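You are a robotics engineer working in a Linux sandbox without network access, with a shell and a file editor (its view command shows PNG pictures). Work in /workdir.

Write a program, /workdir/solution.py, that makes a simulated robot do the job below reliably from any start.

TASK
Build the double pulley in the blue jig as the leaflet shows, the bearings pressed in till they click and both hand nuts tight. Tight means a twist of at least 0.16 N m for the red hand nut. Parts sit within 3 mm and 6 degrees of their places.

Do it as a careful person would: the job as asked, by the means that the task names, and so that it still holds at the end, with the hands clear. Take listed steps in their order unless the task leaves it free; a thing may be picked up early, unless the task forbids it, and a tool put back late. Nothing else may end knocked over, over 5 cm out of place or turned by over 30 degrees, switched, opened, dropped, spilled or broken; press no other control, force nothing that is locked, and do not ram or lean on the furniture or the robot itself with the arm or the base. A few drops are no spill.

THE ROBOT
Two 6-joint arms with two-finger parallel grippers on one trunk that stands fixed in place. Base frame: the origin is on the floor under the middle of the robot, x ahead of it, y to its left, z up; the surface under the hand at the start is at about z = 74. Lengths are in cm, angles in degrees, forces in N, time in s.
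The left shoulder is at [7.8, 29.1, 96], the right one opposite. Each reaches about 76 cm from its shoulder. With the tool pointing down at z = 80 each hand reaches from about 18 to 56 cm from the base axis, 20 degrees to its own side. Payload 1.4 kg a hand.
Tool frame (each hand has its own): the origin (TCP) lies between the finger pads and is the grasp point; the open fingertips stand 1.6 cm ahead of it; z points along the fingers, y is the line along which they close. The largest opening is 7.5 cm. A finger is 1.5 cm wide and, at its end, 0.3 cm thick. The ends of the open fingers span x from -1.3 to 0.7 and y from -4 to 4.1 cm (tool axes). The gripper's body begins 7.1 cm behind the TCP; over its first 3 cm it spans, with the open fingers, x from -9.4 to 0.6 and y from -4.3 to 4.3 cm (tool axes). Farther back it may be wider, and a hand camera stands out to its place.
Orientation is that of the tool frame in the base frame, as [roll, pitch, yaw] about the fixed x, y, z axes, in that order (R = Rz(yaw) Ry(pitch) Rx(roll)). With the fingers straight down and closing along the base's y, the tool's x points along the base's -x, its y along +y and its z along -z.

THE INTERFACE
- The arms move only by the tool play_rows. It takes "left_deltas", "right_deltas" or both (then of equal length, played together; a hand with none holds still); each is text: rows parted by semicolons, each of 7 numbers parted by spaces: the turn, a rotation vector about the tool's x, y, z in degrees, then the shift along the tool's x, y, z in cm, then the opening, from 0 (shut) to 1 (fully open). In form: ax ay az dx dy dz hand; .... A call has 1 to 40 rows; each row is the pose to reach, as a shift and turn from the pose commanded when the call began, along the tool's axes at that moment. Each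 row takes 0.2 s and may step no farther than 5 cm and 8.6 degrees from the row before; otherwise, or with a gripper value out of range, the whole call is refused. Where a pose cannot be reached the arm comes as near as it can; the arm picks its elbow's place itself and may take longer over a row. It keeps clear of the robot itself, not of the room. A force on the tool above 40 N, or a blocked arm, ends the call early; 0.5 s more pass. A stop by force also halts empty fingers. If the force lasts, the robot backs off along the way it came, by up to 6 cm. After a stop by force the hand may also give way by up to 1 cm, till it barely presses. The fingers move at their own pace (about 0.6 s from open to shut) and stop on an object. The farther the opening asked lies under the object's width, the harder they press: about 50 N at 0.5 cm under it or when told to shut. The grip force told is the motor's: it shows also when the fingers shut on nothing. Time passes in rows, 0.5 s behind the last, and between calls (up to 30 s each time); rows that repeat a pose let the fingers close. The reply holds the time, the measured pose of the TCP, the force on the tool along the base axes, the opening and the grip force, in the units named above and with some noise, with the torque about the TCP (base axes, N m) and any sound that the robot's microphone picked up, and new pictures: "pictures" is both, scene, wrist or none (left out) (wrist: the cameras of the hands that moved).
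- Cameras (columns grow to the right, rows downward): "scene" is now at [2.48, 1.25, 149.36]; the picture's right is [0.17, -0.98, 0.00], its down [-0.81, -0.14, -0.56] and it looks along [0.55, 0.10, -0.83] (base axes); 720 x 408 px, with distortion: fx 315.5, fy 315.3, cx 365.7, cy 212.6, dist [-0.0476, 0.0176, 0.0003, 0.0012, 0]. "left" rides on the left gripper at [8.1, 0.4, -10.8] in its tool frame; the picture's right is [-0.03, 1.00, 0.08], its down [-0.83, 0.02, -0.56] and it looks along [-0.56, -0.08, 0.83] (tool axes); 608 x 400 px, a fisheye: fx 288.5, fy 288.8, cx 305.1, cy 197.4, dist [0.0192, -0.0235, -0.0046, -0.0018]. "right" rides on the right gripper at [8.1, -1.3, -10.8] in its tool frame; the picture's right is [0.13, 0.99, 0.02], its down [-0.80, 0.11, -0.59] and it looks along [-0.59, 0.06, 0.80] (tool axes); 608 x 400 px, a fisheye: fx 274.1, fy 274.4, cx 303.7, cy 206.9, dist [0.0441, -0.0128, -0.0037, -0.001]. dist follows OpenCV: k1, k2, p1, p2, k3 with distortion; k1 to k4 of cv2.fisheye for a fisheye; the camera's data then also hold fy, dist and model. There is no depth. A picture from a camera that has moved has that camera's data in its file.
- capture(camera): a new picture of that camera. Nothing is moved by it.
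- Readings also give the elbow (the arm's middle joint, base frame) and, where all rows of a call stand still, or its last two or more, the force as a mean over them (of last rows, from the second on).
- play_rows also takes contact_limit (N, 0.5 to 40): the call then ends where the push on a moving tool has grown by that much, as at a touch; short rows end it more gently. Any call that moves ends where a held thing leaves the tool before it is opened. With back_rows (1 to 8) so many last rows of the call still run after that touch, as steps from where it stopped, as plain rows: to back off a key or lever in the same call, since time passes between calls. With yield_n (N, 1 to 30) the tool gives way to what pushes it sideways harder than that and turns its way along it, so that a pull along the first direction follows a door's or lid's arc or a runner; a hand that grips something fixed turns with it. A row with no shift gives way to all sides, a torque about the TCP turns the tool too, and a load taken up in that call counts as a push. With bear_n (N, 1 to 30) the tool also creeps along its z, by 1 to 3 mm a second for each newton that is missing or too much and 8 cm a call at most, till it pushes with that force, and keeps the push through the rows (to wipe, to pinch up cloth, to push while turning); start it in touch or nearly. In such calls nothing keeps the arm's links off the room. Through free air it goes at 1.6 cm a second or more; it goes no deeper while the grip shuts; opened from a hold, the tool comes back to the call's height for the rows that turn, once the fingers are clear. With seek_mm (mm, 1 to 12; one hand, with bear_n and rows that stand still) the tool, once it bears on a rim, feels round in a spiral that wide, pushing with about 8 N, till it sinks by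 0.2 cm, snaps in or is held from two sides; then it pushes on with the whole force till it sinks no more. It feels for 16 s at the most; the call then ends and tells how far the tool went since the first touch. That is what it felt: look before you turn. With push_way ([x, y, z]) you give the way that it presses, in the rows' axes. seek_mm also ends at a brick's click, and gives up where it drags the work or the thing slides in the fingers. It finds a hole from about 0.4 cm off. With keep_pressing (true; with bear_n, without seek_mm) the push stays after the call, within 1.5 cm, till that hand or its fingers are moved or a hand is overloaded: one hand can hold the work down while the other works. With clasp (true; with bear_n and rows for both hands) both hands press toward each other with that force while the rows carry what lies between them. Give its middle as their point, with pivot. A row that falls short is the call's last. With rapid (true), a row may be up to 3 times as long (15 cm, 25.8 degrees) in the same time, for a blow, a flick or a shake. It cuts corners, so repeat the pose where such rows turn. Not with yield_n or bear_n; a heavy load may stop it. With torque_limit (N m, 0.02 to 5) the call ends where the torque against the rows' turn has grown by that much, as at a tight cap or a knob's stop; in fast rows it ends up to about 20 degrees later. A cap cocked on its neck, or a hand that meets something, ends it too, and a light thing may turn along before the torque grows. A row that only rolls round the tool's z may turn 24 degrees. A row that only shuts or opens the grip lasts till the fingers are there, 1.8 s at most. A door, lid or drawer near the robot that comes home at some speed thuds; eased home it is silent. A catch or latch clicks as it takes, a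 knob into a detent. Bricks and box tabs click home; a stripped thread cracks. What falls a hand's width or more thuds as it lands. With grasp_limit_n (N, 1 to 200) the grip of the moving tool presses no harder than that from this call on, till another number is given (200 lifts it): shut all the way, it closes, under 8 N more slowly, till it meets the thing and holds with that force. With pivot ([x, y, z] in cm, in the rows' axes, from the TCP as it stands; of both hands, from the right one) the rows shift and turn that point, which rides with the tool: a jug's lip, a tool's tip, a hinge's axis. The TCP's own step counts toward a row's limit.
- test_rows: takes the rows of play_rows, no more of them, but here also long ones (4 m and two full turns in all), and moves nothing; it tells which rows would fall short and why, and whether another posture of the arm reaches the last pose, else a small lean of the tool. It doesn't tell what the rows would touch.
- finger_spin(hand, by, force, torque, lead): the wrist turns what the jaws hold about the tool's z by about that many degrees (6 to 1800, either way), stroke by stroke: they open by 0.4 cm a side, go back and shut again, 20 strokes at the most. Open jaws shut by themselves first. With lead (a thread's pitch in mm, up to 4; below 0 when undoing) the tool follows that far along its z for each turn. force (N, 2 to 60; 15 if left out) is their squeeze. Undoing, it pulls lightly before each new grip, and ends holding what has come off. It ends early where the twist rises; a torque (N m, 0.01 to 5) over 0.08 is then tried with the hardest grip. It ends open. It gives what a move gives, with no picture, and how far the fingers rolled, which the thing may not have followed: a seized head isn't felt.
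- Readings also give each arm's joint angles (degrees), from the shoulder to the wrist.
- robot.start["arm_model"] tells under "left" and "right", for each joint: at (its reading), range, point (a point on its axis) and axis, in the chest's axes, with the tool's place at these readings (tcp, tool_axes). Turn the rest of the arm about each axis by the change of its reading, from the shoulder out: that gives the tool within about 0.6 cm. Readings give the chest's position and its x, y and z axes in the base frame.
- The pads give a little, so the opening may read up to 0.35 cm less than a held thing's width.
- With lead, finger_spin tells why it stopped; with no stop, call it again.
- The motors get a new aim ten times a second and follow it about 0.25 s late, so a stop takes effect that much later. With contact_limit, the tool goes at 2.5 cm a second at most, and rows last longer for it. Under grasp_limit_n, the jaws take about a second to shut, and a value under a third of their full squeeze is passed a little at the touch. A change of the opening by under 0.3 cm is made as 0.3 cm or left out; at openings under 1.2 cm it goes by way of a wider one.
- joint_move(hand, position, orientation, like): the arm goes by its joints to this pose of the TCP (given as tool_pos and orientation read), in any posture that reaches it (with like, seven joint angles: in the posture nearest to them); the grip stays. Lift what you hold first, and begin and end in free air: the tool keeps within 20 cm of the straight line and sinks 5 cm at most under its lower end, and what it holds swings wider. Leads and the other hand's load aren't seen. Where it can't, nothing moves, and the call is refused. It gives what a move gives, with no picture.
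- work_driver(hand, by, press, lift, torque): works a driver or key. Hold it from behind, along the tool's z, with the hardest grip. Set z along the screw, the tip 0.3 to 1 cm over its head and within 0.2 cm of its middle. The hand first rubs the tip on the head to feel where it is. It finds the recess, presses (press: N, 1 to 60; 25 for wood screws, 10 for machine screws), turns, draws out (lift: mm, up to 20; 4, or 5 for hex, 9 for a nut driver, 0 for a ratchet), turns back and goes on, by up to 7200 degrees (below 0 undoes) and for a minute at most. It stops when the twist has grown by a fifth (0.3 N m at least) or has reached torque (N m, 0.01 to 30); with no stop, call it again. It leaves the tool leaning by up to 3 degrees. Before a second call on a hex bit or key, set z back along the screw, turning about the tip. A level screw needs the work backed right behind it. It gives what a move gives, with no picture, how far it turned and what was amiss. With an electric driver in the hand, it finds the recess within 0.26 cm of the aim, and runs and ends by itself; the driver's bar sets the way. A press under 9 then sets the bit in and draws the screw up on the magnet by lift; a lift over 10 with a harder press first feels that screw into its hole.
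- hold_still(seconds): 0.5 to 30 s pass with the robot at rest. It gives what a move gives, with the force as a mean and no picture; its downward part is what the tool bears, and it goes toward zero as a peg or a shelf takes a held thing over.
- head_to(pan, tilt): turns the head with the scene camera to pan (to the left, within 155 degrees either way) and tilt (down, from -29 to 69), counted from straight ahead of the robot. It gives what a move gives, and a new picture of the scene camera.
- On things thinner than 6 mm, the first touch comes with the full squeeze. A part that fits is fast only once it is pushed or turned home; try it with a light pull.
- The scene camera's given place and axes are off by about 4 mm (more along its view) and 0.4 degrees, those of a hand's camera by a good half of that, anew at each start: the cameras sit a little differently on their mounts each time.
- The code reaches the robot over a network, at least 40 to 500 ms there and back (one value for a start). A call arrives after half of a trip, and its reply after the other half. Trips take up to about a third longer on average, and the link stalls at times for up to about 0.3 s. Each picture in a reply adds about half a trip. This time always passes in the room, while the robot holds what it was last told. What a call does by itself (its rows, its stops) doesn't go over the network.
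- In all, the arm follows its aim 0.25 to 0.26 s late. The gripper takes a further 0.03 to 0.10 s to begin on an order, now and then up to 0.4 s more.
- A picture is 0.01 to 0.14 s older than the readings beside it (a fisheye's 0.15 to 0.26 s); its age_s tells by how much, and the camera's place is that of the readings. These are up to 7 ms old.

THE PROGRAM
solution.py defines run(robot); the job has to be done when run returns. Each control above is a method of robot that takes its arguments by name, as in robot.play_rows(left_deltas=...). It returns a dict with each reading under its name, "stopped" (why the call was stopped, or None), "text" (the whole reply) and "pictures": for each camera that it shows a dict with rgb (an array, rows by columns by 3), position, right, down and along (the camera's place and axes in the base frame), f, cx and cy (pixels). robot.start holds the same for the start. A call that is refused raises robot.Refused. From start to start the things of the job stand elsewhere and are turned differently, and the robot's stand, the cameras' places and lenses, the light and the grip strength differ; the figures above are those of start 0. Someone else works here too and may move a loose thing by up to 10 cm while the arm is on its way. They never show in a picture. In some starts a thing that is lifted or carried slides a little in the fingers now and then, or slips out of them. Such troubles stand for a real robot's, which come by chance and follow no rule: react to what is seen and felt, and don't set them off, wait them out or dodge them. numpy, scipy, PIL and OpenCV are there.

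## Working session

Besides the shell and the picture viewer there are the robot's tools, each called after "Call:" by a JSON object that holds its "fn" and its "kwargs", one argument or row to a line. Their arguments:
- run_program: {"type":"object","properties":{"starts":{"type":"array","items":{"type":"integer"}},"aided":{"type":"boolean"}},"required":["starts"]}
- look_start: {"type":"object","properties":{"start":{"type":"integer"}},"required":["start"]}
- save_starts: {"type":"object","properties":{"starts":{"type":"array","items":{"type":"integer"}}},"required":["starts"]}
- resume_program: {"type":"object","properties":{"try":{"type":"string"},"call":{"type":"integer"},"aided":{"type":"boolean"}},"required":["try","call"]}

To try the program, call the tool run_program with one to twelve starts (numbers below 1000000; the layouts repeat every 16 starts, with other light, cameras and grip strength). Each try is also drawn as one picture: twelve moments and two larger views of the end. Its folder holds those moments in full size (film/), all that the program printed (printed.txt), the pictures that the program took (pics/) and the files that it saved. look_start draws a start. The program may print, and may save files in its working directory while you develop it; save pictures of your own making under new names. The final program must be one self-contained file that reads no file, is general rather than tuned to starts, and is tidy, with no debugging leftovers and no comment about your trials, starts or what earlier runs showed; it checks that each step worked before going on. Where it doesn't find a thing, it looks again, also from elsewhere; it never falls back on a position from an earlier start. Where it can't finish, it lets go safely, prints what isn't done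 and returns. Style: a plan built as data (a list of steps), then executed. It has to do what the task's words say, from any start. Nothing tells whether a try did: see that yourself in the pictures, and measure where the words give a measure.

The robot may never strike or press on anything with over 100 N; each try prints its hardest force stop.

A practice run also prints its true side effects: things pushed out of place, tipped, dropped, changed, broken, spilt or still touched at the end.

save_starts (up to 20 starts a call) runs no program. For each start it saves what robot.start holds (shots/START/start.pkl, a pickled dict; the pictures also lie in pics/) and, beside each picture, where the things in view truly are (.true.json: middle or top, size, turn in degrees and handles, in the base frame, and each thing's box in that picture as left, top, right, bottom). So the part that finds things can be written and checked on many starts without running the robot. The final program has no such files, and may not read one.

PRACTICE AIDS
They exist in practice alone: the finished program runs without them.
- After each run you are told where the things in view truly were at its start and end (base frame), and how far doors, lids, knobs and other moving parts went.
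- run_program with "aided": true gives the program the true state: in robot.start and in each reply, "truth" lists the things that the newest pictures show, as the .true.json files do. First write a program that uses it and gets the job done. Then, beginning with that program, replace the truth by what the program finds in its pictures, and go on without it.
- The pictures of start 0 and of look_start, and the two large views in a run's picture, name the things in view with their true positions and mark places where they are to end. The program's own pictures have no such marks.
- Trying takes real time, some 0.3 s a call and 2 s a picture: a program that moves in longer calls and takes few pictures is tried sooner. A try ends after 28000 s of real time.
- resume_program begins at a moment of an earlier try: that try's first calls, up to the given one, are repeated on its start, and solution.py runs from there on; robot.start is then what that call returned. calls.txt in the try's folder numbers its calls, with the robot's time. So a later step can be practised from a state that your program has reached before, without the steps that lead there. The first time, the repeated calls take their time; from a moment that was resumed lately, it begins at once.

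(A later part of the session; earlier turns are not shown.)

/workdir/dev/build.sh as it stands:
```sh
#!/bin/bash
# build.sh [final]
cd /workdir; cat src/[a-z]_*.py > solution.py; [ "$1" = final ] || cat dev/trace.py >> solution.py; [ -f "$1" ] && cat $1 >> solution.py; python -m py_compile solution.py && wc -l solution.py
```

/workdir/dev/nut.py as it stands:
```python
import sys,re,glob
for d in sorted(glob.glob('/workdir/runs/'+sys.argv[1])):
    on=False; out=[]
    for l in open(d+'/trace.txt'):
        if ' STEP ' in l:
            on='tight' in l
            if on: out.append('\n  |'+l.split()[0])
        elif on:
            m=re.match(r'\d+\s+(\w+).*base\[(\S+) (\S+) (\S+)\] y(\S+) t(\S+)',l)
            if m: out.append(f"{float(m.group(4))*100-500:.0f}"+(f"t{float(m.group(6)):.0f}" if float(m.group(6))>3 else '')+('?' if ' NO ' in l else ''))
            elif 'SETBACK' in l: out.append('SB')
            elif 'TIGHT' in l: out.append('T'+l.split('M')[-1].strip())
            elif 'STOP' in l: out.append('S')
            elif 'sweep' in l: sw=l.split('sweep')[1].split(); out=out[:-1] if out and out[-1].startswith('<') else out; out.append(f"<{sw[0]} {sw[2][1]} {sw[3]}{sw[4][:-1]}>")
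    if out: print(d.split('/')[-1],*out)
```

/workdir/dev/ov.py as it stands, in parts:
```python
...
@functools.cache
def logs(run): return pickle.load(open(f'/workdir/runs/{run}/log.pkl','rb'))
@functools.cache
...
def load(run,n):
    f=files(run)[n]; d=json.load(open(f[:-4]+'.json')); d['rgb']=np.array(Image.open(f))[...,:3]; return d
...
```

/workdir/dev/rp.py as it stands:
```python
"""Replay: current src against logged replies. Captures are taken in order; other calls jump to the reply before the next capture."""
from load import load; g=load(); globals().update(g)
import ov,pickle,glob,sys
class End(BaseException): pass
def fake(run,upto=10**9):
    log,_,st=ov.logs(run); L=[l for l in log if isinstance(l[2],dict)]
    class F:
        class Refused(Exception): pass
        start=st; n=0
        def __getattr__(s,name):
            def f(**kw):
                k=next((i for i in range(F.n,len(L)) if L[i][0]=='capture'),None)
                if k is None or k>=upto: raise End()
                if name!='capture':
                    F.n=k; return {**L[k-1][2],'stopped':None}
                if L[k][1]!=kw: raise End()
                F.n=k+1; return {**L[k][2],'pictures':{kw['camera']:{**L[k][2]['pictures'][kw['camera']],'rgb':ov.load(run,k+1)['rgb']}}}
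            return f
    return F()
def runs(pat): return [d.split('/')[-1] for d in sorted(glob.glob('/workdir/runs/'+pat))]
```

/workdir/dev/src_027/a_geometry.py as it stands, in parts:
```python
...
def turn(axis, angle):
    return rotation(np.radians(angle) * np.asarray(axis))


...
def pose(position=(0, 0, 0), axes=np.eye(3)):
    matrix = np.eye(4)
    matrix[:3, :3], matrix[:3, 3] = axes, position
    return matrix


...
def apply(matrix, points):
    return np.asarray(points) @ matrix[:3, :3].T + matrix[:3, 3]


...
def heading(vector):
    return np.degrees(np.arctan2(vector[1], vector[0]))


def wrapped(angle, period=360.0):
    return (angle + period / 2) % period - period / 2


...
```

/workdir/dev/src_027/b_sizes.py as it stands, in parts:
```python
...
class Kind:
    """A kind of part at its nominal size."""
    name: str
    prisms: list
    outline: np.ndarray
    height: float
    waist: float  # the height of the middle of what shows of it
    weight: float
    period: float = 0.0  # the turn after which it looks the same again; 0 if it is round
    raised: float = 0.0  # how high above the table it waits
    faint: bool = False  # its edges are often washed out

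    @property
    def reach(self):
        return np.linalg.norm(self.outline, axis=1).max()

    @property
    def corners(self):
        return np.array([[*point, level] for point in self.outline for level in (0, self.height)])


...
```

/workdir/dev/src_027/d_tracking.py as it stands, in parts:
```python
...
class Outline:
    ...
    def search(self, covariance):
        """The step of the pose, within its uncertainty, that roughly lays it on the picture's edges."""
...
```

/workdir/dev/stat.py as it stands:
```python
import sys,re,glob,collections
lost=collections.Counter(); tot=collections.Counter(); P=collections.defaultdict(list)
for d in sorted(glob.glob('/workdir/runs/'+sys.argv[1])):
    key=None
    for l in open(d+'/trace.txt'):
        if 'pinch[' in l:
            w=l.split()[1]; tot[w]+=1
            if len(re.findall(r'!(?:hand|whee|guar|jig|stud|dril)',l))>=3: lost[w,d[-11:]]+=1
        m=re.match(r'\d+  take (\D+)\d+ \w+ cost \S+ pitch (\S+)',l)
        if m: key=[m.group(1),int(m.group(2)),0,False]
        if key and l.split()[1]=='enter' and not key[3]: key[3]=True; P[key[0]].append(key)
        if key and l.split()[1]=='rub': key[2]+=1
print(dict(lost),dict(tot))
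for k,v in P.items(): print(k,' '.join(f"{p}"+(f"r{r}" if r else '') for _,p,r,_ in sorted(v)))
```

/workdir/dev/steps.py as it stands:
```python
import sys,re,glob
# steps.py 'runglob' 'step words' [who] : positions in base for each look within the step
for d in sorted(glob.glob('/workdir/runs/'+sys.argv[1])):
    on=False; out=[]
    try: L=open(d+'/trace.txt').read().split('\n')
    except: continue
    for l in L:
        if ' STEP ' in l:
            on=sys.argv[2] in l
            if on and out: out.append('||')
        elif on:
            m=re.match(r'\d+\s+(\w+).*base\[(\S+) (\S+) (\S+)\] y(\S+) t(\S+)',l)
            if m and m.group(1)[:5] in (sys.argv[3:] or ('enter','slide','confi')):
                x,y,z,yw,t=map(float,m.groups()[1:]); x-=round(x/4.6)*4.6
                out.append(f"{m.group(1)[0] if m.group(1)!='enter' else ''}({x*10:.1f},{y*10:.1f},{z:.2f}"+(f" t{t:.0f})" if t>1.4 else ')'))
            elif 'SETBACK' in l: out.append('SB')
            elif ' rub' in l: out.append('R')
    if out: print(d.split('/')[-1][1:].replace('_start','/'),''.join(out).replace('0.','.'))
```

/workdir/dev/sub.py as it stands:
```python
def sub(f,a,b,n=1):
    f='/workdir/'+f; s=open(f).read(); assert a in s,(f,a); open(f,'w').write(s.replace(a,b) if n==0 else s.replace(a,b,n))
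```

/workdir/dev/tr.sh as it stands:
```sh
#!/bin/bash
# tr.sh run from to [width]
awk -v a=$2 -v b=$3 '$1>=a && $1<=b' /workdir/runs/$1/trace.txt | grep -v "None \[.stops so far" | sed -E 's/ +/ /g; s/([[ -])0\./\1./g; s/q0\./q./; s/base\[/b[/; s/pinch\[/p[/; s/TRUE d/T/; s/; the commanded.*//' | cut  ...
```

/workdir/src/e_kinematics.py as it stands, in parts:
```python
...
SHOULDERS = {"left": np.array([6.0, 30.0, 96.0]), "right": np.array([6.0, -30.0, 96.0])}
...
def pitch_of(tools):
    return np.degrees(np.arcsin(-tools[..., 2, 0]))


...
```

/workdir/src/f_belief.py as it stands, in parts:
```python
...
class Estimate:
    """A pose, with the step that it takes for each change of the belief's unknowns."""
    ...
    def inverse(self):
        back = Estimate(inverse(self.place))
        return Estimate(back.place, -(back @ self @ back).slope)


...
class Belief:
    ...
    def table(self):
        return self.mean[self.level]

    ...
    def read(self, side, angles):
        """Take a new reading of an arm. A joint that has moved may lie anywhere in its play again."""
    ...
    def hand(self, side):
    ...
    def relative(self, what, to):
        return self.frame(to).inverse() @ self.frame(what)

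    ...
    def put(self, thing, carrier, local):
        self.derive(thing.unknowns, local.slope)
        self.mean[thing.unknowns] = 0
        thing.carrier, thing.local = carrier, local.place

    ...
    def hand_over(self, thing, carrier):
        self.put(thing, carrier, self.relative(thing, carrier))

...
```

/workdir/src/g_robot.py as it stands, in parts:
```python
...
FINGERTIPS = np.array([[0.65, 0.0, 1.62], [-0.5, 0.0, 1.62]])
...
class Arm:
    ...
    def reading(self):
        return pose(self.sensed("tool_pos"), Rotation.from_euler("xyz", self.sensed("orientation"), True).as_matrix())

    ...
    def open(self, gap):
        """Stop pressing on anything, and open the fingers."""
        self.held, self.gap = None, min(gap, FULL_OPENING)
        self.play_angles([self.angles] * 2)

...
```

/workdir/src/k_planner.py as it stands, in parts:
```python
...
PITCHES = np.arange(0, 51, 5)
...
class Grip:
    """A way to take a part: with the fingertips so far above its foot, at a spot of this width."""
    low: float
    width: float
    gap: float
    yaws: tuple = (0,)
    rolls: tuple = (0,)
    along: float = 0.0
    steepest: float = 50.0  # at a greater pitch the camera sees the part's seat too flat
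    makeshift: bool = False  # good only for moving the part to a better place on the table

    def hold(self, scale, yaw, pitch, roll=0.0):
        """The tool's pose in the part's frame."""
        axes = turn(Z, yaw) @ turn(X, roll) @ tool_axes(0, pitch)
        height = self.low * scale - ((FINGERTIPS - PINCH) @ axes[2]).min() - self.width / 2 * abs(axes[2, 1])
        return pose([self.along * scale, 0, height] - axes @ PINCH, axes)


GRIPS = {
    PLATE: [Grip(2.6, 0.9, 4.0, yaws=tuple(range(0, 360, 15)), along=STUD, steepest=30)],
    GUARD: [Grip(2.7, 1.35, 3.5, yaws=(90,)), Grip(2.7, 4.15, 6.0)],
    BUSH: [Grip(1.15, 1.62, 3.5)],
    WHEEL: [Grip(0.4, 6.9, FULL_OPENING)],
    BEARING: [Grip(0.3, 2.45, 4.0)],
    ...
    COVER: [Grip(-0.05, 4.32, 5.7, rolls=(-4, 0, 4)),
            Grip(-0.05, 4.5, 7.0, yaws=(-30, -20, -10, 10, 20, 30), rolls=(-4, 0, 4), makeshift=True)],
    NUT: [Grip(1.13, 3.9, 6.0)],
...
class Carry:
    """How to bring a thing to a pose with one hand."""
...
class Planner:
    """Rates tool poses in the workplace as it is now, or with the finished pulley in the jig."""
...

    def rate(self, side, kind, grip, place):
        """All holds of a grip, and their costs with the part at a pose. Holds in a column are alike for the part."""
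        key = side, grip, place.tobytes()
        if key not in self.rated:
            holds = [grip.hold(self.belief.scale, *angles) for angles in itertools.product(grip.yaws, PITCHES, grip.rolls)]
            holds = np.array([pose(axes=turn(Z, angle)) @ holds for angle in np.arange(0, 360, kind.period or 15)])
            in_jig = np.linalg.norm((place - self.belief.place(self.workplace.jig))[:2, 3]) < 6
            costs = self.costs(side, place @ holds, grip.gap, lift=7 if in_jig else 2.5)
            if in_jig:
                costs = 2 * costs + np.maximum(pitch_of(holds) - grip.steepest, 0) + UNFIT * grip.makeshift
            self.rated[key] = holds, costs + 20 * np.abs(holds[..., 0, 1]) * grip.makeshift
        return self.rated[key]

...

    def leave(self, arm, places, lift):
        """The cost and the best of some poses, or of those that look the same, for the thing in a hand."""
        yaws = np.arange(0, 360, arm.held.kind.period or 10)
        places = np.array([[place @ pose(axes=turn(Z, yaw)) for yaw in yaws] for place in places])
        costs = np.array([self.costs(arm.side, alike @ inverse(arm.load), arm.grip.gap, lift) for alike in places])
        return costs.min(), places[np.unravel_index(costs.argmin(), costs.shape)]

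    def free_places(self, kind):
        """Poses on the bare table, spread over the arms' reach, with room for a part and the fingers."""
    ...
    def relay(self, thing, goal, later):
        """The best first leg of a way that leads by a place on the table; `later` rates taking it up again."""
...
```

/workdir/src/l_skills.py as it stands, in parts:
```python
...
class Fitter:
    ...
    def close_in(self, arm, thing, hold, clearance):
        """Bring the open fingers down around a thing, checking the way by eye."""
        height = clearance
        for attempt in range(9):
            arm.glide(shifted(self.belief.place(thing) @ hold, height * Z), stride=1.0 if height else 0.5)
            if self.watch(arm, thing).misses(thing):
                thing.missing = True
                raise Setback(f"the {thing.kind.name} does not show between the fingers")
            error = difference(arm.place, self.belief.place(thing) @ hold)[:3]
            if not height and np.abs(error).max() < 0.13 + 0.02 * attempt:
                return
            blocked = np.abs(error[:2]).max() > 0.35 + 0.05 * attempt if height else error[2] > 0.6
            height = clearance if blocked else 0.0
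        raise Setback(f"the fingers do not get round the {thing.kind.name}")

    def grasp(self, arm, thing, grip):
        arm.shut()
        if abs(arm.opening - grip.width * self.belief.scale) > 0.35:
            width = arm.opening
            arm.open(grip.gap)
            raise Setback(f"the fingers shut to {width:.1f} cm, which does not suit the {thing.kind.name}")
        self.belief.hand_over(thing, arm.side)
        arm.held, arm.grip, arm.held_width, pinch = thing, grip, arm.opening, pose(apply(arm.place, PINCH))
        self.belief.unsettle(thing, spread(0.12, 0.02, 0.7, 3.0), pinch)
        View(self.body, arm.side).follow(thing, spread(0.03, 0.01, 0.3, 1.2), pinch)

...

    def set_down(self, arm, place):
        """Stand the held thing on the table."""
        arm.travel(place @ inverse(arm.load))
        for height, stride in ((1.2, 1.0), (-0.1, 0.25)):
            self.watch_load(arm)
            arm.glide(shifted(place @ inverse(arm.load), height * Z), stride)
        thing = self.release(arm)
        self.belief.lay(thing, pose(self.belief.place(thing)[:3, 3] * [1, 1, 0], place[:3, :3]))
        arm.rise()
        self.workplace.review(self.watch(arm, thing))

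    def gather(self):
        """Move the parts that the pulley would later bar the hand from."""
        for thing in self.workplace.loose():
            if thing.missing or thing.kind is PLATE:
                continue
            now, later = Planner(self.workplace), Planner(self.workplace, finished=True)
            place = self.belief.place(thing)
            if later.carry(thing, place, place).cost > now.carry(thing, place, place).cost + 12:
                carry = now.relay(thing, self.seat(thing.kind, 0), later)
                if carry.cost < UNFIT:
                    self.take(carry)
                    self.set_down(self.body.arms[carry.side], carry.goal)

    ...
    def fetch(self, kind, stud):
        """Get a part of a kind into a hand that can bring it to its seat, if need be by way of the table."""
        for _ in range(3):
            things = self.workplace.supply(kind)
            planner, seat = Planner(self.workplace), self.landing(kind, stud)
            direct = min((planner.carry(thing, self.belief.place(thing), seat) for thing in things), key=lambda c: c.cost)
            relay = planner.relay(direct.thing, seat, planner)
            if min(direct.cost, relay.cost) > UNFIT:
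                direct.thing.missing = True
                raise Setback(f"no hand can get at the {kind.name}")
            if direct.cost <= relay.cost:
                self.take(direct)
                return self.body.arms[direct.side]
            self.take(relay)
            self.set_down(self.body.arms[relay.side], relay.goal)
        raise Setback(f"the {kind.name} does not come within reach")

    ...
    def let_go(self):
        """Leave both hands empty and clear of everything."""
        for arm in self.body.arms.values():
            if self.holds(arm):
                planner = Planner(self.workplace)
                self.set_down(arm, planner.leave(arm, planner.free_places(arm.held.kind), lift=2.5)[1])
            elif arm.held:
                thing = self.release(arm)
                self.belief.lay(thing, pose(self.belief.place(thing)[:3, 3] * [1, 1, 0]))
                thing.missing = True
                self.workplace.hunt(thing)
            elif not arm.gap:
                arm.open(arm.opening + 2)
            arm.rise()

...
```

```bash
cd /workdir && for s in 19 3 35 1; do dev/tr.sh 030_start$s 14 100 105 | grep -E "take dril|grasp|SETB|_there|NO|set_down|take . " ; echo; done | cut -d' ' -f1-2,4- | sed 's/ T\[.*//'
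```

```text
14 take right cost 35.5 pitch 40 roll 4 at [64.04 -32.79] q [ 4 69 49 40 36 61] to [55.78 -50.42] [
16 take dril3 q.62/2.7/209 b[-25.18 -11.35 1.15] y4.7 t0.0 p[.13 .76 10.54] op7.00 F1
22 grasp dril3 q.17/1.4/183 NO b[-25.31 -11.41 1.06] y4.6 t0.0 p[-.11 -.05 .70] op4.24 F0
24 take dril3 q.27/1.2/182 NO b[-25.30 -11.18 3.42] y4.6 t0.6 p[-.10 -.05 .70] op4.24 F-1
27 set_down dril3 q.21/1.5/184 NO b[-42.13 -3.48 11.35] y59.2 t1.6 p[-.13 -.06 .71] op4.24 F-1
29 set_down dril3 q.19/1.6/182 NO b[-42.46 -3.89 1.04] y59.8 t0.3 p[-.21 -.06 .72] op4.24 F-1
33 set_down dril3 q.63/3.7/133 b[-42.78 -3.93 -.00] y79.4 t0.0 p[-.29 1.54 12.30] op7.03 F-0
33 take right cost 4.1 pitch 30 roll -0 at [56.23 -50.63] q [-23 55 77 17 -6 -14] to [52.74 -9.23] 
35 take dril3 q.70/2.9/158 b[-42.79 -4.04 -.00] y79.5 t0.0 p[.01 .06 12.75] op5.74 F0
45 grasp dril3 q.71/1.6/184 b[-42.82 -4.24 -.02] y79.7 t0.4 p[.06 .01 1.08] op4.21 F2
47 take dril3 q.72/2.4/185 b[-42.86 -4.25 2.67] y79.6 t0.2 p[.07 -.03 1.11] op4.21 F-2
50 _there_a dril3 q.74/2.6/183 b[-.41 -.45 11.87] y179.6 t0.7 p[.12 .01 1.09] op4.21 F-2

14 take right cost 35.2 pitch 40 roll 4 at [65.05 -32.82] q [ 4 73 43 42 36 61] to [54.28 -50.42] [
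16 take dril3 q.56/5.4/146 b[-25.97 -11.44 .03] y4.8 t0.0 p[.12 .30 11.26] op7.00 F-1
18 close_in dril3 q.28/2.5/243 NO b[-26.03 -11.56 .03] y4.7 t0.0 p[-.35 .33 2.86] op7.00 F0
18 SETBACK drilled plate does not show between the fingers
21 take right cost 37.2 pitch 35 roll 4 at [63.60 -32.46] q [ 3 68 47 44 31 62] to [54.35 -50.44] [
23 take dril3 q.57/2.7/155 b[-25.11 -11.34 1.06] y4.7 t0.0 p[-.12 .04 11.99] op7.00 F-1
31 grasp dril3 q.11/1.0/188 NO b[-25.32 -11.36 1.03] y4.5 t0.0 p[-.01 .06 .77] op4.25 F1
33 take dril3 q.21/2.4/186 NO b[-25.47 -11.31 4.05] y4.4 t0.1 p[-.02 .06 .77] op4.25 F-1
36 set_down dril3 q.19/2.1/186 NO b[-42.23 -2.13 11.34] y59.4 t1.1 p[-.09 .05 .81] op4.25 F-2
38 set_down dril3 q.12/1.6/186 NO b[-42.72 -2.31 1.39] y59.8 t0.3 p[-.23 .04 .86] op4.25 F-1
42 set_down dril3 q.67/4.4/111 b[-42.77 -2.58 .03] y81.2 t0.0 p[-.53 1.15 12.45] op6.95 F1
42 take right cost 3.9 pitch 30 roll -0 at [54.77 -50.55] q [-24 53 81 16 -7 -17] to [52.72 -9.07] 
44 take dril3 q.68/4.0/117 b[-42.78 -2.62 .03] y81.4 t0.0 p[.01 -.10 12.72] op5.75 F0
56 grasp dril3 q.78/1.6/186 b[-42.89 -2.83 .01] y81.2 t0.6 p[.13 .03 1.02] op4.25 F0
58 take dril3 q.80/3.7/187 b[-42.96 -2.81 2.94] y81.0 t0.4 p[.08 -.00 .97] op4.25 F-2
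61 _there_a dril3 q.82/2.9/183 b[-.50 -.27 11.93] y179.3 t0.4 p[.15 .02 1.00] op4.25 F-2

14 take right cost 37.2 pitch 40 roll 4 at [64.87 -32.56] q [ 4 71 44 44 36 62] to [55.78 -50.42] [
16 take dril3 q.59/3.1/189 b[-25.18 -11.35 1.19] y4.7 t0.0 p[.08 .21 10.86] op7.01 F1
22 grasp dril3 q.52/3.0/187 b[-26.05 -11.59 1.03] y25.3 t0.6 p[-.85 .04 .63] op4.25 F0
24 take dril3 q.73/2.2/186 b[-25.42 -11.31 3.77] y25.5 t0.4 p[-.46 -.06 .52] op4.25 F-1
27 set_down dril3 q.85/1.2/179 b[-42.88 -2.77 11.83] y59.4 t3.0 p[-.38 .04 .67] op4.25 F-2
29 set_down dril3 q.75/1.7/179 b[-42.40 -3.01 .77] y59.7 t1.2 p[-.67 .03 .76] op4.25 F-2
33 set_down dril3 q.62/2.4/113 b[-42.93 -3.09 -.02] y60.4 t0.0 p[-.33 1.59 12.34] op7.04 F-0
33 take right cost 4.3 pitch 30 roll -0 at [56.19 -50.34] q [-22 53 80 15 4 4] to [53.49 -9.16] [ 1
35 take dril3 q.61/1.4/141 b[-43.00 -3.05 -.02] y60.4 t0.0 p[-.02 .58 12.76] op5.74 F-0
53 grasp dril3 q.62/1.1/187 b[-42.91 -3.49 -.03] y60.2 t0.4 p[.18 .03 1.12] op4.22 F1
55 take dril3 q.75/1.4/190 b[-43.00 -3.76 3.05] y60.0 t0.6 p[.00 .14 1.17] op4.22 F-2
58 _there_a dril3 q.78/1.4/186 b[-.78 -.40 11.93] y179.7 t0.9 p[.28 .01 1.05] op4.22 F-2

14 take right cost 26.8 pitch 45 roll 4 at [62.80 -17.15] q [20 73 45 43 40 65] to [39.65 26.80] [5
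16 take dril3 q.59/1.6/110 b[-23.71 -8.12 1.26] y30.7 t0.0 p[-.01 -.40 11.11] op5.70 F-0
24 grasp dril3 q.74/0.9/185 b[-23.60 -8.19 1.23] y30.8 t0.1 p[.03 -.03 .96] op4.15 F0
26 take dril3 q.78/1.4/182 b[-23.63 -8.05 4.21] y30.7 t0.1 p[.27 -.12 .95] op4.15 F-3
29 set_down dril3 q.59/2.0/181 b[25.37 9.90 11.67] y143.1 t4.2 p[.05 -.16 .99] op4.14 F-1
31 set_down dril3 q.67/3.1/179 b[26.38 9.50 1.43] y140.5 t2.1 p[.06 .14 1.23] op4.14 F-1
35 set_down dril3 q.70/1.5/96 b[26.31 9.74 -.02] y142.2 t0.0 p[.03 .11 12.60] op5.74 F-1
35 take left cost 4.5 pitch 35 roll -0 at [39.47 26.81] q [-14 31 126 14 -32 -71] to [52.47 4.30] [
39 take dril3 q.79/1.8/126 b[26.29 9.79 -.03] y142.3 t0.0 p[.08 .11 12.58] op5.70 F-0
53 grasp dril3 q.75/1.3/184 b[26.24 9.68 -.08] y142.3 t0.4 p[-.02 -.03 1.08] op4.15 F3
55 take dril3 q.79/1.5/182 b[26.25 9.71 3.03] y142.1 t0.5 p[-.04 -.02 1.05] op4.15 F-1
58 _there_a dril3 q.81/0.6/182 b[.54 -.00 11.78] y0.7 t0.6 p[.01 -.03 1.04] op4.15 F-2
```

```bash
cd /workdir/dev && python3 - <<'E'
from sub import sub
f='src/k_planner.py'
sub(f,'''    makeshift: bool = False  # good only for moving the part to a better place on the table
''','''    skews: tuple = (0,)  # turns by which the fingers may come askew; shutting them turns the part straight
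''')
sub(f,'Grip(-0.05, 4.5, 7.0, yaws=(-30, -20, -10, 10, 20, 30), rolls=(-4, 0, 4), makeshift=True)','Grip(-0.05, 4.32, 7.0, rolls=(-4, 0, 4), skews=(-28, -20, -10, 10, 20, 28))')
s=open('/workdir/'+f).read()
a=s.index('    def rate(self'); b=s.index('    def leave(self')
s=s[:a]+'''    def rate(self, side, kind, grip, place, skews=(0,)):
        """All holds of a grip, and their costs with the part at a pose. Holds in a column are alike for the part."""
        key = side, grip, place.tobytes(), skews
        if key not in self.rated:
            turns = np.array(list(itertools.product(range(0, 360, kind.period or 15), skews)))
            holds = [grip.hold(self.belief.scale, *angles) for angles in itertools.product(grip.yaws, PITCHES, grip.rolls)]
            holds = np.array([pose(axes=turn(Z, angle)) @ holds for angle in turns.sum(axis=1)])
            if np.linalg.norm((place - self.belief.place(self.workplace.jig))[:2, 3]) < 6:
                costs = 2 * self.costs(side, place @ holds, grip.gap, lift=7) + np.maximum(pitch_of(holds) - grip.steepest, 0)
            else:
                costs = self.costs(side, place @ holds, grip.gap, lift=2.5)
            self.rated[key] = holds, costs + 0.35 * np.abs(turns[:, 1:])
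        return self.rated[key]

    def carry(self, thing, start, goal):
        """The best way to bring a thing from one pose to another with one hand."""
        options = []
        for side, grip in itertools.product(SHOULDERS, GRIPS[thing.kind]):
            holds, taking = self.rate(side, thing.kind, grip, start, grip.skews)
            totals = taking + self.rate(side, thing.kind, grip, goal)[1].min(axis=0)
            options.append(Carry(totals.min(), thing, side, grip, holds[np.unravel_index(totals.argmin(), totals.shape)], goal))
        return min(options, key=lambda option: option.cost)

'''+s[b:]
open('/workdir/'+f,'w').write(s)
f='src/l_skills.py'
sub(f,'''    def set_down(self, arm, place):
        """Stand the held thing on the table."""
''','''    def set_down(self, arm, places):
        """Stand the held thing on the table, at the best of some places."""
        _, place = Planner(self.workplace).leave(arm, places, lift=2.5)
''')
sub(f,'self.body.arms[carry.side], carry.goal)','self.body.arms[carry.side], [carry.goal])')
sub(f,'self.body.arms[relay.side], relay.goal)','self.body.arms[relay.side], [relay.goal])')
sub(f,'''                planner = Planner(self.workplace)
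                self.set_down(arm, planner.leave(arm, planner.free_places(arm.held.kind), lift=2.5)[1])
''','''                self.set_down(arm, Planner(self.workplace).free_places(arm.held.kind))
''')
sub(f,'''        self.belief.hand_over(thing, arm.side)
        arm.held, arm.grip''','''        load = self.belief.relative(thing, arm.side)
        skew = wrapped(heading(inverse(load.place)[:3, 1]) - 90, 180) * any(grip.skews)
        self.belief.put(thing, arm.side, load @ Estimate(pose(axes=turn(Z, skew))))
        arm.held, arm.grip''')
sub(f,'''        height = clearance
        for attempt in range(9):''','''        tips = apply(self.belief.relative(thing, None).place @ hold, FINGERTIPS)[:, 2].min()
        height, held_up = clearance, max(0.25 - tips, 0)  # the table may stop the fingertips so much short
        for attempt in range(9):''')
sub(f,'''            if not height and np.abs(error)''','''            error[2] -= np.clip(error[2], 0, held_up)
            if not height and np.abs(error)''')
sub('src/b_sizes.py','period: float = 0.0','period: int = 0')
E
cat > drops.py <<'E'
from ov import *
import re
for d in sorted(glob.glob('/workdir/runs/'+sys.argv[1])):
    run=d.split('/')[-1]; L=[l for l in logs(run)[0] if isinstance(l[2],dict)]; tr=open(d+'/trace.txt').read().split('\n')
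    for n,(name,kw,r) in enumerate(L,1):
        if 'left the tool' in (r['stopped'] or ''):
            s='left' if 'left_deltas' in kw else 'right'; rows=kw[s+'_deltas'].count(';')+1
            g=[l for l in tr if ' grasp ' in l and int(l.split()[0])<n][-1]; gn=int(g.split()[0]); p=[l for l in tr if 'pinch[' in l and int(l.split()[0])<n][-1]
            after=[(u['name'],u['centre'],u['tilt']) for l in L[n:n+8] for u in l[2].get('truth',[]) if u.get('tilt',0)>10 and u['name'] not in('leaflet',) and 'weight' not in u['name']]
            print(run[1:],n,g.split()[3],'after',p.split()[1],re.search(r'row (\d+)',r['stopped']).group(1),'/',rows,f"t+{r['clock']-L[gn-2][2]['clock']:.0f}s",'from',np.round(L[gn-2][2][s+'_tool_pos']),'at',np.round(r[s+'_tool_pos']),after[:1])
E
python3 drops.py '02[679]*' | sed 's/\.00//g'
```

```text
26_start1 420 dril3 after take 14 / 15 t+11s from [41 -17 75] at [53 4 87] []
26_start2 95 stud1 after grasp 8 / 9 t+3s from [44 32 78] at [45 32 82] []
27_start19 339 dril3 after enter 9 / 13 t+21s from [64 -33 78] at [52 -8 84] [('drilled side plate', [56.9, -11.8, 80.2], 24)]
29_start1 726 hand13 after tighten 39 / 39 t+764s from [23 54 98] at [53 8 82] []
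29_start1 1681 hand13 after tighten 32 / 39 t+3043s from [38 -7 76] at [50 -2 82] []
29_start10 73 stud1 after set_down 11 / 15 t+102s from [68 -2 78] at [60 -63 82] []
29_start10 288 whee5 after take 8 / 13 t+6s from [61 21 75] at [61 21 84] []
29_start13 121 bush4 after take 5 / 16 t+10s from [36 26 76] at [42 23 90] []
29_start13 420 dril3 after set_down 13 / 14 t+16s from [63 -8 76] at [40 8 78] []
29_start2 1376 hand13 after tighten 33 / 39 t+2320s from [23 54 98] at [51 -1 83] []
29_start2 1406 hand13 after tighten 33 / 39 t+2396s from [23 54 98] at [51 -1 83] []
29_start2 1451 hand13 after tighten 36 / 39 t+2511s from [23 54 98] at [51 -1 83] []
29_start2 1466 hand13 after tighten 32 / 39 t+2546s from [23 54 98] at [51 -1 83] []
```

```bash
cd /workdir && dev/build.sh
```

```text
2006 solution.py
```

Call:
{"fn": "run_program", "kwargs": {
  "starts": [112,116,118,119,120,121,124,127,115],
  "aided": true
}}

```text
start 112: the program ran to its end; ended at 1932 s after 697 calls; force stops 0; side effects: none; picture: runs/031_start112/film.png
truly, at the start (base frame, cm): studded side plate middle [39.7, 19.4, 77.1], turned 121.0 degrees; orange cable guard middle [48.9, 30.5, 76.0], turned 45.0 degrees; drilled side plate middle [48.9, -11.9, 75.3], turned 107.0 degrees; brass bush middle [32.6, 12.8, 75.0], turned 42.0 degrees; black pulley wheel middle [58.0, 45.3, 75.0], turned -142.0 degrees; white spacer middle [39.5, 31.9, 74.5], turned -131.0 degrees; brass bush middle [34.1, -6.1, 75.0], turned 139.0 degrees; black pulley wheel middle [46.4, -29.7, 75.0], turned 59.0 degrees; white spacer middle [37.8, 37.4, 74.5], turned -98.0 degrees; ball bearing middle [60.1, 14.0, 74.5], turned 78.0 degrees; red hand nut middle [29.6, 36.0,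 75.1], turned -111.0 degrees; ball bearing middle [35.6, -15.3, 74.5], turned 2.0 degrees; red hand nut middle [62.7, -7.7, 75.1], turned 166.0 degrees; plate rest middle [48.3, -11.8, 74.5], turned -70.0 degrees
truly, at the end (base frame, cm): studded side plate middle [51.8, 11.5, 79.1], turned 93.0 degrees; orange cable guard middle [51.7, 11.6, 78.4], turned 93.0 degrees; drilled side plate middle [51.8, 11.5, 80.6], turned 93.0 degrees; black pulley wheel middle [51.5, 16.0, 78.2], turned 153.0 degrees; black pulley wheel middle [52.0, 7.0, 78.2], turned 111.0 degrees; red hand nut middle [51.7, 16.1, 82.1], turned 42.0 degrees; red hand nut middle [52.0, 7.2, 82.1], turned 114.0 degrees
To put the second spacer on: the spacer is not where it was.
The pulley is built.

start 116: the program ran to its end; ended at 1756 s after 683 calls; force stops 0; side effects: none; picture: runs/031_start116/film.png
truly, at the start (base frame, cm): studded side plate middle [57.5, -10.4, 77.8], turned -157.0 degrees; orange cable guard middle [28.6, -48.7, 76.6], turned -94.0 degrees; drilled side plate middle [44.6, -58.3, 76.1], turned 61.0 degrees; brass bush middle [41.5, -26.6, 75.6], turned 88.0 degrees; black pulley wheel middle [70.6, -26.2, 75.7], turned -55.0 degrees; white spacer middle [42.9, -19.9, 75.1], turned -172.0 degrees; brass bush middle [61.2, -49.7, 75.6], turned 160.0 degrees; black pulley wheel middle [35.8, -45.3, 75.7], turned 123.0 degrees; white spacer middle [47.4, -64.3, 75.1], turned 46.0 degrees; ball bearing middle [49.3, 2.1, 75.1], turned -145.0 degrees; red hand nut middle [30.8, -38.1, 75.8], turned -118.0 degrees; ball bearing middle [41.8, -37.3, 75.1], turned -121.0 degrees; red hand nut middle [62.3, -36.2, 75.8], turned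 -101.0 degrees; plate rest middle [44.2, -58.4, 75.2], turned -99.0 degrees
truly, at the end (base frame, cm): studded side plate middle [50.6, -38.1, 79.7], turned -122.0 degrees; orange cable guard middle [50.5, -38.0, 79.0], turned -122.0 degrees; drilled side plate middle [50.5, -38.2, 81.3], turned -123.0 degrees; brass bush middle [53.0, -34.2, 78.0], turned 64.0 degrees; black pulley wheel middle [48.1, -41.9, 78.8], turned -39.0 degrees; white spacer middle [53.0, -34.3, 80.6], turned 167.0 degrees; brass bush middle [48.2, -41.9, 78.0], turned 168.0 degrees; black pulley wheel middle [53.0, -34.3, 78.8], turned 180.0 degrees; ball bearing middle [48.1, -41.9, 79.6], turned 155.0 degrees; red hand nut middle [52.9, -34.4, 82.7], turned -140.0 degrees; ball bearing middle [53.0, -34.3, 79.6], turned -85.0 degrees; red hand nut middle [48.0, -42.0, 82.7], turned -139.0 degrees; plate rest middle [44.3, -58.4, 75.2], turned -100.0 degrees
To press the second bearing in till it clicks: the bearing did not click.
The pulley is built.

start 118: the program ran to its end; ended at 1823 s after 739 calls; force stops 0; side effects: none; picture: runs/031_start118/film.png
truly, at the start (base frame, cm): studded side plate middle [54.4, 37.4, 76.4], turned -11.0 degrees; orange cable guard middle [33.5, 27.5, 75.3], turned -29.0 degrees; drilled side plate middle [51.9, -21.8, 74.6], turned -65.0 degrees; brass bush middle [46.6, 24.8, 74.3], turned -55.0 degrees; black pulley wheel middle [37.9, 35.9, 74.3], turned -4.0 degrees; white spacer middle [45.1, 19.1, 73.7], turned 48.0 degrees; brass bush middle [31.6, 13.5, 74.3], turned 45.0 degrees; black pulley wheel middle [39.2, -21.2, 74.3], turned 107.0 degrees; white spacer middle [36.8, -9.8, 73.7], turned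 -110.0 degrees; ball bearing middle [53.0, 8.4, 73.7], turned -149.0 degrees; red hand nut middle [32.4, -31.1, 74.4], turned -173.0 degrees; ball bearing middle [30.9, 8.7, 73.7], turned -105.0 degrees; red hand nut middle [33.0, 0.2, 74.4], turned 67.0 degrees; plate rest middle [52.2, -22.1, 73.8], turned -92.0 degrees
truly, at the end (base frame, cm): studded side plate middle [45.6, 4.7, 78.3], turned -90.0 degrees; orange cable guard middle [45.6, 4.7, 77.6], turned -90.0 degrees; drilled side plate middle [45.6, 4.7, 79.9], turned 90.0 degrees; black pulley wheel middle [45.6, 9.2, 77.4], turned -80.0 degrees; black pulley wheel middle [45.7, 0.2, 77.4], turned 153.0 degrees; red hand nut middle [45.7, 0.3, 81.3], turned 36.0 degrees; red hand nut middle [45.5, 9.0, 81.3], turned -107.0 degrees; yellow weight plate middle [31.6, 85.9, 76.9], turned 1.0 degrees; red weight plate middle [31.5, 90.3, 78.8], turned 1.0 degrees
The pulley is built.

start 119: the program ran to its end; ended at 1780 s after 730 calls; force stops 0; side effects: none; picture: runs/031_start119/film.png
truly, at the start (base frame, cm): studded side plate middle [62.7, 10.7, 76.5], turned -59.0 degrees; orange cable guard middle [67.4, 22.1, 75.4], turned 66.0 degrees; drilled side plate middle [56.0, -21.6, 74.6], turned 129.0 degrees; brass bush middle [55.9, 25.9, 74.4], turned 56.0 degrees; black pulley wheel middle [43.3, 30.3, 74.4], turned -55.0 degrees; white spacer middle [51.3, 18.6, 73.8], turned -113.0 degrees; brass bush middle [57.3, -30.6, 74.4], turned 0.0 degrees; black pulley wheel middle [33.5, -8.5, 74.4], turned 180.0 degrees; white spacer middle [45.8, -1.4, 73.8], turned 109.0 degrees; ball bearing middle [38.5, -1.7, 73.8], turned 83.0 degrees; red hand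 nut middle [43.2, 8.5, 74.5], turned 124.0 degrees; ball bearing middle [63.6, 31.6, 73.8], turned 133.0 degrees; red hand nut middle [33.1, 11.1, 74.5], turned 51.0 degrees; yellow weight plate middle [30.7, 82.8, 77.0], turned 7.0 degrees; red weight plate middle [30.2, 87.1, 78.9], turned 7.0 degrees
truly, at the end (base frame, cm): studded side plate middle [52.9, 3.3, 78.4], turned -84.0 degrees; orange cable guard middle [53.0, 3.3, 77.7], turned 96.0 degrees; drilled side plate middle [53.0, 3.2, 79.9], turned -84.0 degrees; black pulley wheel middle [52.4, 7.8, 77.5], turned -101.0 degrees; black pulley wheel middle [53.4, -1.1, 77.5], turned -164.0 degrees; ball bearing middle [52.4, 7.8, 78.3], turned 107.0 degrees; red hand nut middle [52.3, 7.6, 81.4], turned -145.0 degrees; ball bearing middle [53.4, -1.1, 78.3], turned 90.0 degrees; red hand nut middle [53.3, -1.0, 81.4], turned 142.0 degrees; yellow weight plate middle [30.7, 82.8, 77.0], turned 7.0 degrees
The pulley is built.

start 120: the program ran to its end; ended at 2295 s after 990 calls; force stops 0; side effects: none; picture: runs/031_start120/film.png
truly, at the start (base frame, cm): studded side plate middle [66.8, 33.8, 77.0], turned -128.0 degrees; orange cable guard middle [30.2, -15.1, 75.9], turned -159.0 degrees; drilled side plate middle [60.1, -16.7, 75.4], turned 82.0 degrees; brass bush middle [33.4, 15.8, 75.0], turned -142.0 degrees; black pulley wheel middle [46.8, 42.7, 75.0], turned 137.0 degrees; white spacer middle [35.1, 37.6, 74.5], turned -62.0 degrees; brass bush middle [37.2, -14.2, 75.0], turned 122.0 degrees; black pulley wheel middle [36.6, -21.2, 75.0], turned 63.0 degrees; white spacer middle [58.5, 8.2, 74.5], turned 152.0 degrees; ball bearing middle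 [35.5, 28.4, 74.5], turned 117.0 degrees; red hand nut middle [37.0, 3.3, 75.1], turned 159.0 degrees; ball bearing middle [45.5, 15.9, 74.5], turned 85.0 degrees; red hand nut middle [34.2, -4.9, 75.1], turned 68.0 degrees; plate rest middle [59.9, -17.2, 74.6], turned -73.0 degrees
truly, at the end (base frame, cm): studded side plate middle [52.1, 5.3, 78.8], turned -93.0 degrees; orange cable guard middle [52.0, 5.3, 78.1], turned -94.0 degrees; drilled side plate middle [52.0, 5.3, 80.3], turned -94.0 degrees; black pulley wheel middle [52.4, 9.6, 78.0], turned 54.0 degrees; black pulley wheel middle [51.8, 1.1, 78.0], turned 99.0 degrees; red hand nut middle [52.3, 9.7, 81.6], turned 115.0 degrees; red hand nut middle [51.9, 1.2, 81.6], turned 43.0 degrees; yellow weight plate middle [43.8, 87.3, 77.7], turned -3.0 degrees
To press the first bearing in till it clicks: the fingertips do not get on the bearing.
To lay the drilled plate on: the drilled plate sticks on its way down.
The pulley is built.

start 121: the program ran to its end; ended at 1664 s after 826 calls; force stops 0; side effects: none; picture: runs/031_start121/film.png
truly, at the start (base frame, cm): studded side plate middle [52.0, 30.8, 77.1], turned -97.0 degrees; orange cable guard middle [37.4, 19.7, 76.0], turned 158.0 degrees; drilled side plate middle [52.3, -17.6, 75.4], turned 67.0 degrees; brass bush middle [62.4, -11.5, 75.0], turned 118.0 degrees; black pulley wheel middle [34.2, 45.5, 75.0], turned 124.0 degrees; white spacer middle [62.1, 12.8, 74.4], turned -29.0 degrees; brass bush middle [39.9, 28.1, 75.0], turned 126.0 degrees; black pulley wheel middle [44.4, -28.3, 75.0], turned -54.0 degrees; white spacer middle [31.0, -11.7, 74.4], turned -6.0 degrees; ball bearing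 middle [60.5, 7.3, 74.4], turned -84.0 degrees; red hand nut middle [33.0, 31.4, 75.1], turned -13.0 degrees; ball bearing middle [33.3, -24.6, 74.4], turned -165.0 degrees; red hand nut middle [31.0, 9.7, 75.1], turned -86.0 degrees; plate rest middle [52.8, -17.6, 74.6], turned -122.0 degrees
truly, at the end (base frame, cm): studded side plate middle [52.1, 9.4, 79.1], turned -89.0 degrees; orange cable guard middle [52.1, 9.3, 78.3], turned 91.0 degrees; drilled side plate middle [52.1, 9.3, 80.6], turned 91.0 degrees; black pulley wheel middle [52.1, 13.9, 78.2], turned 41.0 degrees; black pulley wheel middle [52.2, 4.8, 78.2], turned -26.0 degrees; red hand nut middle [51.9, 14.0, 82.1], turned 144.0 degrees; red hand nut middle [52.0, 4.9, 82.1], turned 144.0 degrees
To put the second wheel on: the wheel does not show between the fingers.
The pulley is built.

start 124: the program ran to its end; ended at 1781 s after 717 calls; force stops 0; side effects: none; picture: runs/031_start124/film.png
truly, at the start (base frame, cm): studded side plate middle [32.8, 25.7, 77.0], turned -94.0 degrees; orange cable guard middle [47.6, 13.4, 76.0], turned 122.0 degrees; drilled side plate middle [58.6, -27.5, 75.4], turned 86.0 degrees; brass bush middle [43.9, -32.7, 75.0], turned 140.0 degrees; black pulley wheel middle [53.7, 28.4, 75.1], turned -82.0 degrees; white spacer middle [33.3, 3.0, 74.5], turned -94.0 degrees; brass bush middle [42.9, 3.6, 75.0], turned 142.0 degrees; black pulley wheel middle [64.6, 0.4, 75.1], turned 144.0 degrees; white spacer middle [55.0, -15.3, 74.5], turned 69.0 degrees; ball bearing middle [57.4, 18.0, 74.5], turned -172.0 degrees; red hand nut middle [37.9, -21.9, 75.1], turned -77.0 degrees; ball bearing middle [49.9, -22.2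, 74.5], turned -146.0 degrees; red hand nut middle [51.8, 18.2, 75.1], turned -165.0 degrees; plate rest middle [58.3, -27.1, 74.6], turned -105.0 degrees
truly, at the end (base frame, cm): studded side plate middle [49.2, -3.4, 78.9], turned -89.0 degrees; orange cable guard middle [49.1, -3.4, 78.2], turned 91.0 degrees; drilled side plate middle [49.2, -3.4, 80.4], turned 91.0 degrees; black pulley wheel middle [49.1, 0.9, 78.1], turned -130.0 degrees; black pulley wheel middle [49.2, -7.7, 78.1], turned 118.0 degrees; ball bearing middle [49.1, 0.9, 78.8], turned 168.0 degrees; red hand nut middle [49.3, -7.9, 81.8], turned -93.0 degrees; ball bearing middle [49.2, -7.7, 78.8], turned -128.0 degrees; red hand nut middle [49.0, 1.0, 81.8], turned 138.0 degrees; yellow weight plate middle [33.6, 79.9, 77.7], turned 5.0 degrees; red weight plate middle [33.8, 82.1, 79.6], turned 2.0 degrees; blue weight plate middle [33.7, 86.5, 78.5], turned 2.0 degrees; slotted plate holder middle [33.6, 88.7, 75.3], turned -88.0 degrees
To put the second wheel on: the wheel does not show between the fingers.
To put the second wheel on: the wheel does not show between the fingers.
To put the second wheel on: the wheel does not show between the fingers.
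To put the second wheel on: the wheel does not show between the fingers.
The pulley is built.

start 127: the program ran to its end; ended at 1695 s after 718 calls; force stops 0; side effects: none; picture: runs/031_start127/film.png
truly, at the start (base frame, cm): studded side plate middle [49.1, 34.9, 76.6], turned 102.0 degrees; orange cable guard middle [52.0, -11.4, 75.5], turned 174.0 degrees; drilled side plate middle [63.2, -16.5, 75.0], turned 132.0 degrees; brass bush middle [37.0, 5.4, 74.6], turned 106.0 degrees; black pulley wheel middle [36.2, 39.8, 74.6], turned -69.0 degrees; white spacer middle [43.2, 4.9, 74.1], turned -174.0 degrees; brass bush middle [58.1, -4.6, 74.6], turned -1.0 degrees; black pulley wheel middle [44.2, -22.6, 74.6], turned -109.0 degrees; white spacer middle [53.9, 22.5, 74.1], turned 79.0 degrees; ball bearing middle [39.8, 10.9, 74.1], turned -81.0 degrees; red hand nut middle [28.0, 23.8, 74.7], turned -133.0 degrees; ball bearing middle [34.5, 23.4, 74.1], turned -42.0 degrees; red hand nut middle [38.3, -3.1, 74.7], turned 136.0 degrees
truly, at the end (base frame, cm): studded side plate middle [48.1, 12.5, 78.5], turned 95.0 degrees; orange cable guard middle [48.1, 12.5, 77.8], turned -85.0 degrees; drilled side plate middle [48.1, 12.5, 79.9], turned -85.0 degrees; black pulley wheel middle [47.7, 16.7, 77.6], turned -142.0 degrees; black pulley wheel middle [48.5, 8.2, 77.6], turned -61.0 degrees; red hand nut middle [48.6, 8.2, 81.3], turned -12.0 degrees; red hand nut middle [47.7, 16.6, 81.3], turned -85.0 degrees; yellow weight plate middle [27.4, 92.3, 77.3], turned 6.0 degrees
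To put the first spacer on: the spacer sticks on its way down.
To lay the drilled plate on: the drilled plate does not show between the fingers.
The pulley is built.

start 115: the program ran to its end; ended at 1006 s after 491 calls; force stops 0; side effects: none; picture: runs/031_start115/film.png
truly, at the start (base frame, cm): studded side plate middle [65.0, -10.1, 77.8], turned -63.0 degrees; orange cable guard middle [36.4, 13.8, 76.7], turned -152.0 degrees; drilled side plate middle [64.2, -33.1, 76.0], turned 95.0 degrees; brass bush middle [50.3, 13.5, 75.7], turned 149.0 degrees; black pulley wheel middle [53.3, -27.6, 75.7], turned 138.0 degrees; white spacer middle [38.5, 0.4, 75.1], turned -28.0 degrees; brass bush middle [47.0, 8.6, 75.7], turned 109.0 degrees; black pulley wheel middle [49.2, -36.7, 75.7], turned 53.0 degrees; white spacer middle [35.8, -20.0, 75.1], turned -123.0 degrees; ball bearing middle [33.7, 23.0, 75.1], turned -160.0 degrees; red hand nut middle [46.5, 22.5, 75.8], turned -73.0 degrees; ball bearing middle [44.4, -8.5, 75.1], turned 109.0 degrees; red hand nut middle [39.4, -24.6, 75.8], turned 55.0 degrees; plate rest middle [63.7, -33.5, 75.2], turned -76.0 degrees
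truly, at the end (base frame, cm): studded side plate middle [52.7, -8.6, 79.8], turned -89.0 degrees; orange cable guard middle [52.7, -8.6, 79.0], turned 91.0 degrees; drilled side plate middle [52.7, -8.6, 81.3], turned -89.0 degrees; black pulley wheel middle [52.6, -4.1, 78.9], turned -149.0 degrees; black pulley wheel middle [52.7, -13.1, 78.9], turned 118.0 degrees; ball bearing middle [52.7, -13.1, 79.7], turned 176.0 degrees; red hand nut middle [43.8, -14.1, 75.8], turned -176.0 degrees; ball bearing middle [52.6, -4.1, 79.7], turned 107.0 degrees; red hand nut middle [52.7, -4.0, 83.6], turned 62.0 degrees; yellow weight plate middle [39.4, 72.8, 78.3], turned 1.0 degrees; red weight plate middle [39.3, 77.2, 80.2], turned 1.0 degrees; blue weight plate middle [39.3, 81.6, 79.1], turned 1.0 degrees; slotted plate holder middle [39.3, 83.8, 75.9], turned -89.0 degrees
To put the first spacer on: the spacer does not show between the fingers.
To put the second hand nut on: the left arm was stopped: stopped in row 12 (left hand): the held thing left the tool; the commanded pose is now the measured one.
To put the second hand nut on: the hand nut does not show between the fingers.
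To put the second hand nut on: the hand nut does not show between the fingers.
To put the second hand nut on: the hand nut does not show between the fingers.
To put the second hand nut on: the hand nut does not show between the fingers.
To put the second hand nut on: the hand nut does not show between the fingers.
To put the second hand nut on: the hand nut does not show between the fingers.
Not done: put the second hand nut on; tighten the first hand nut; tighten the second hand nut; make sure that the first hand nut is still tight.
```

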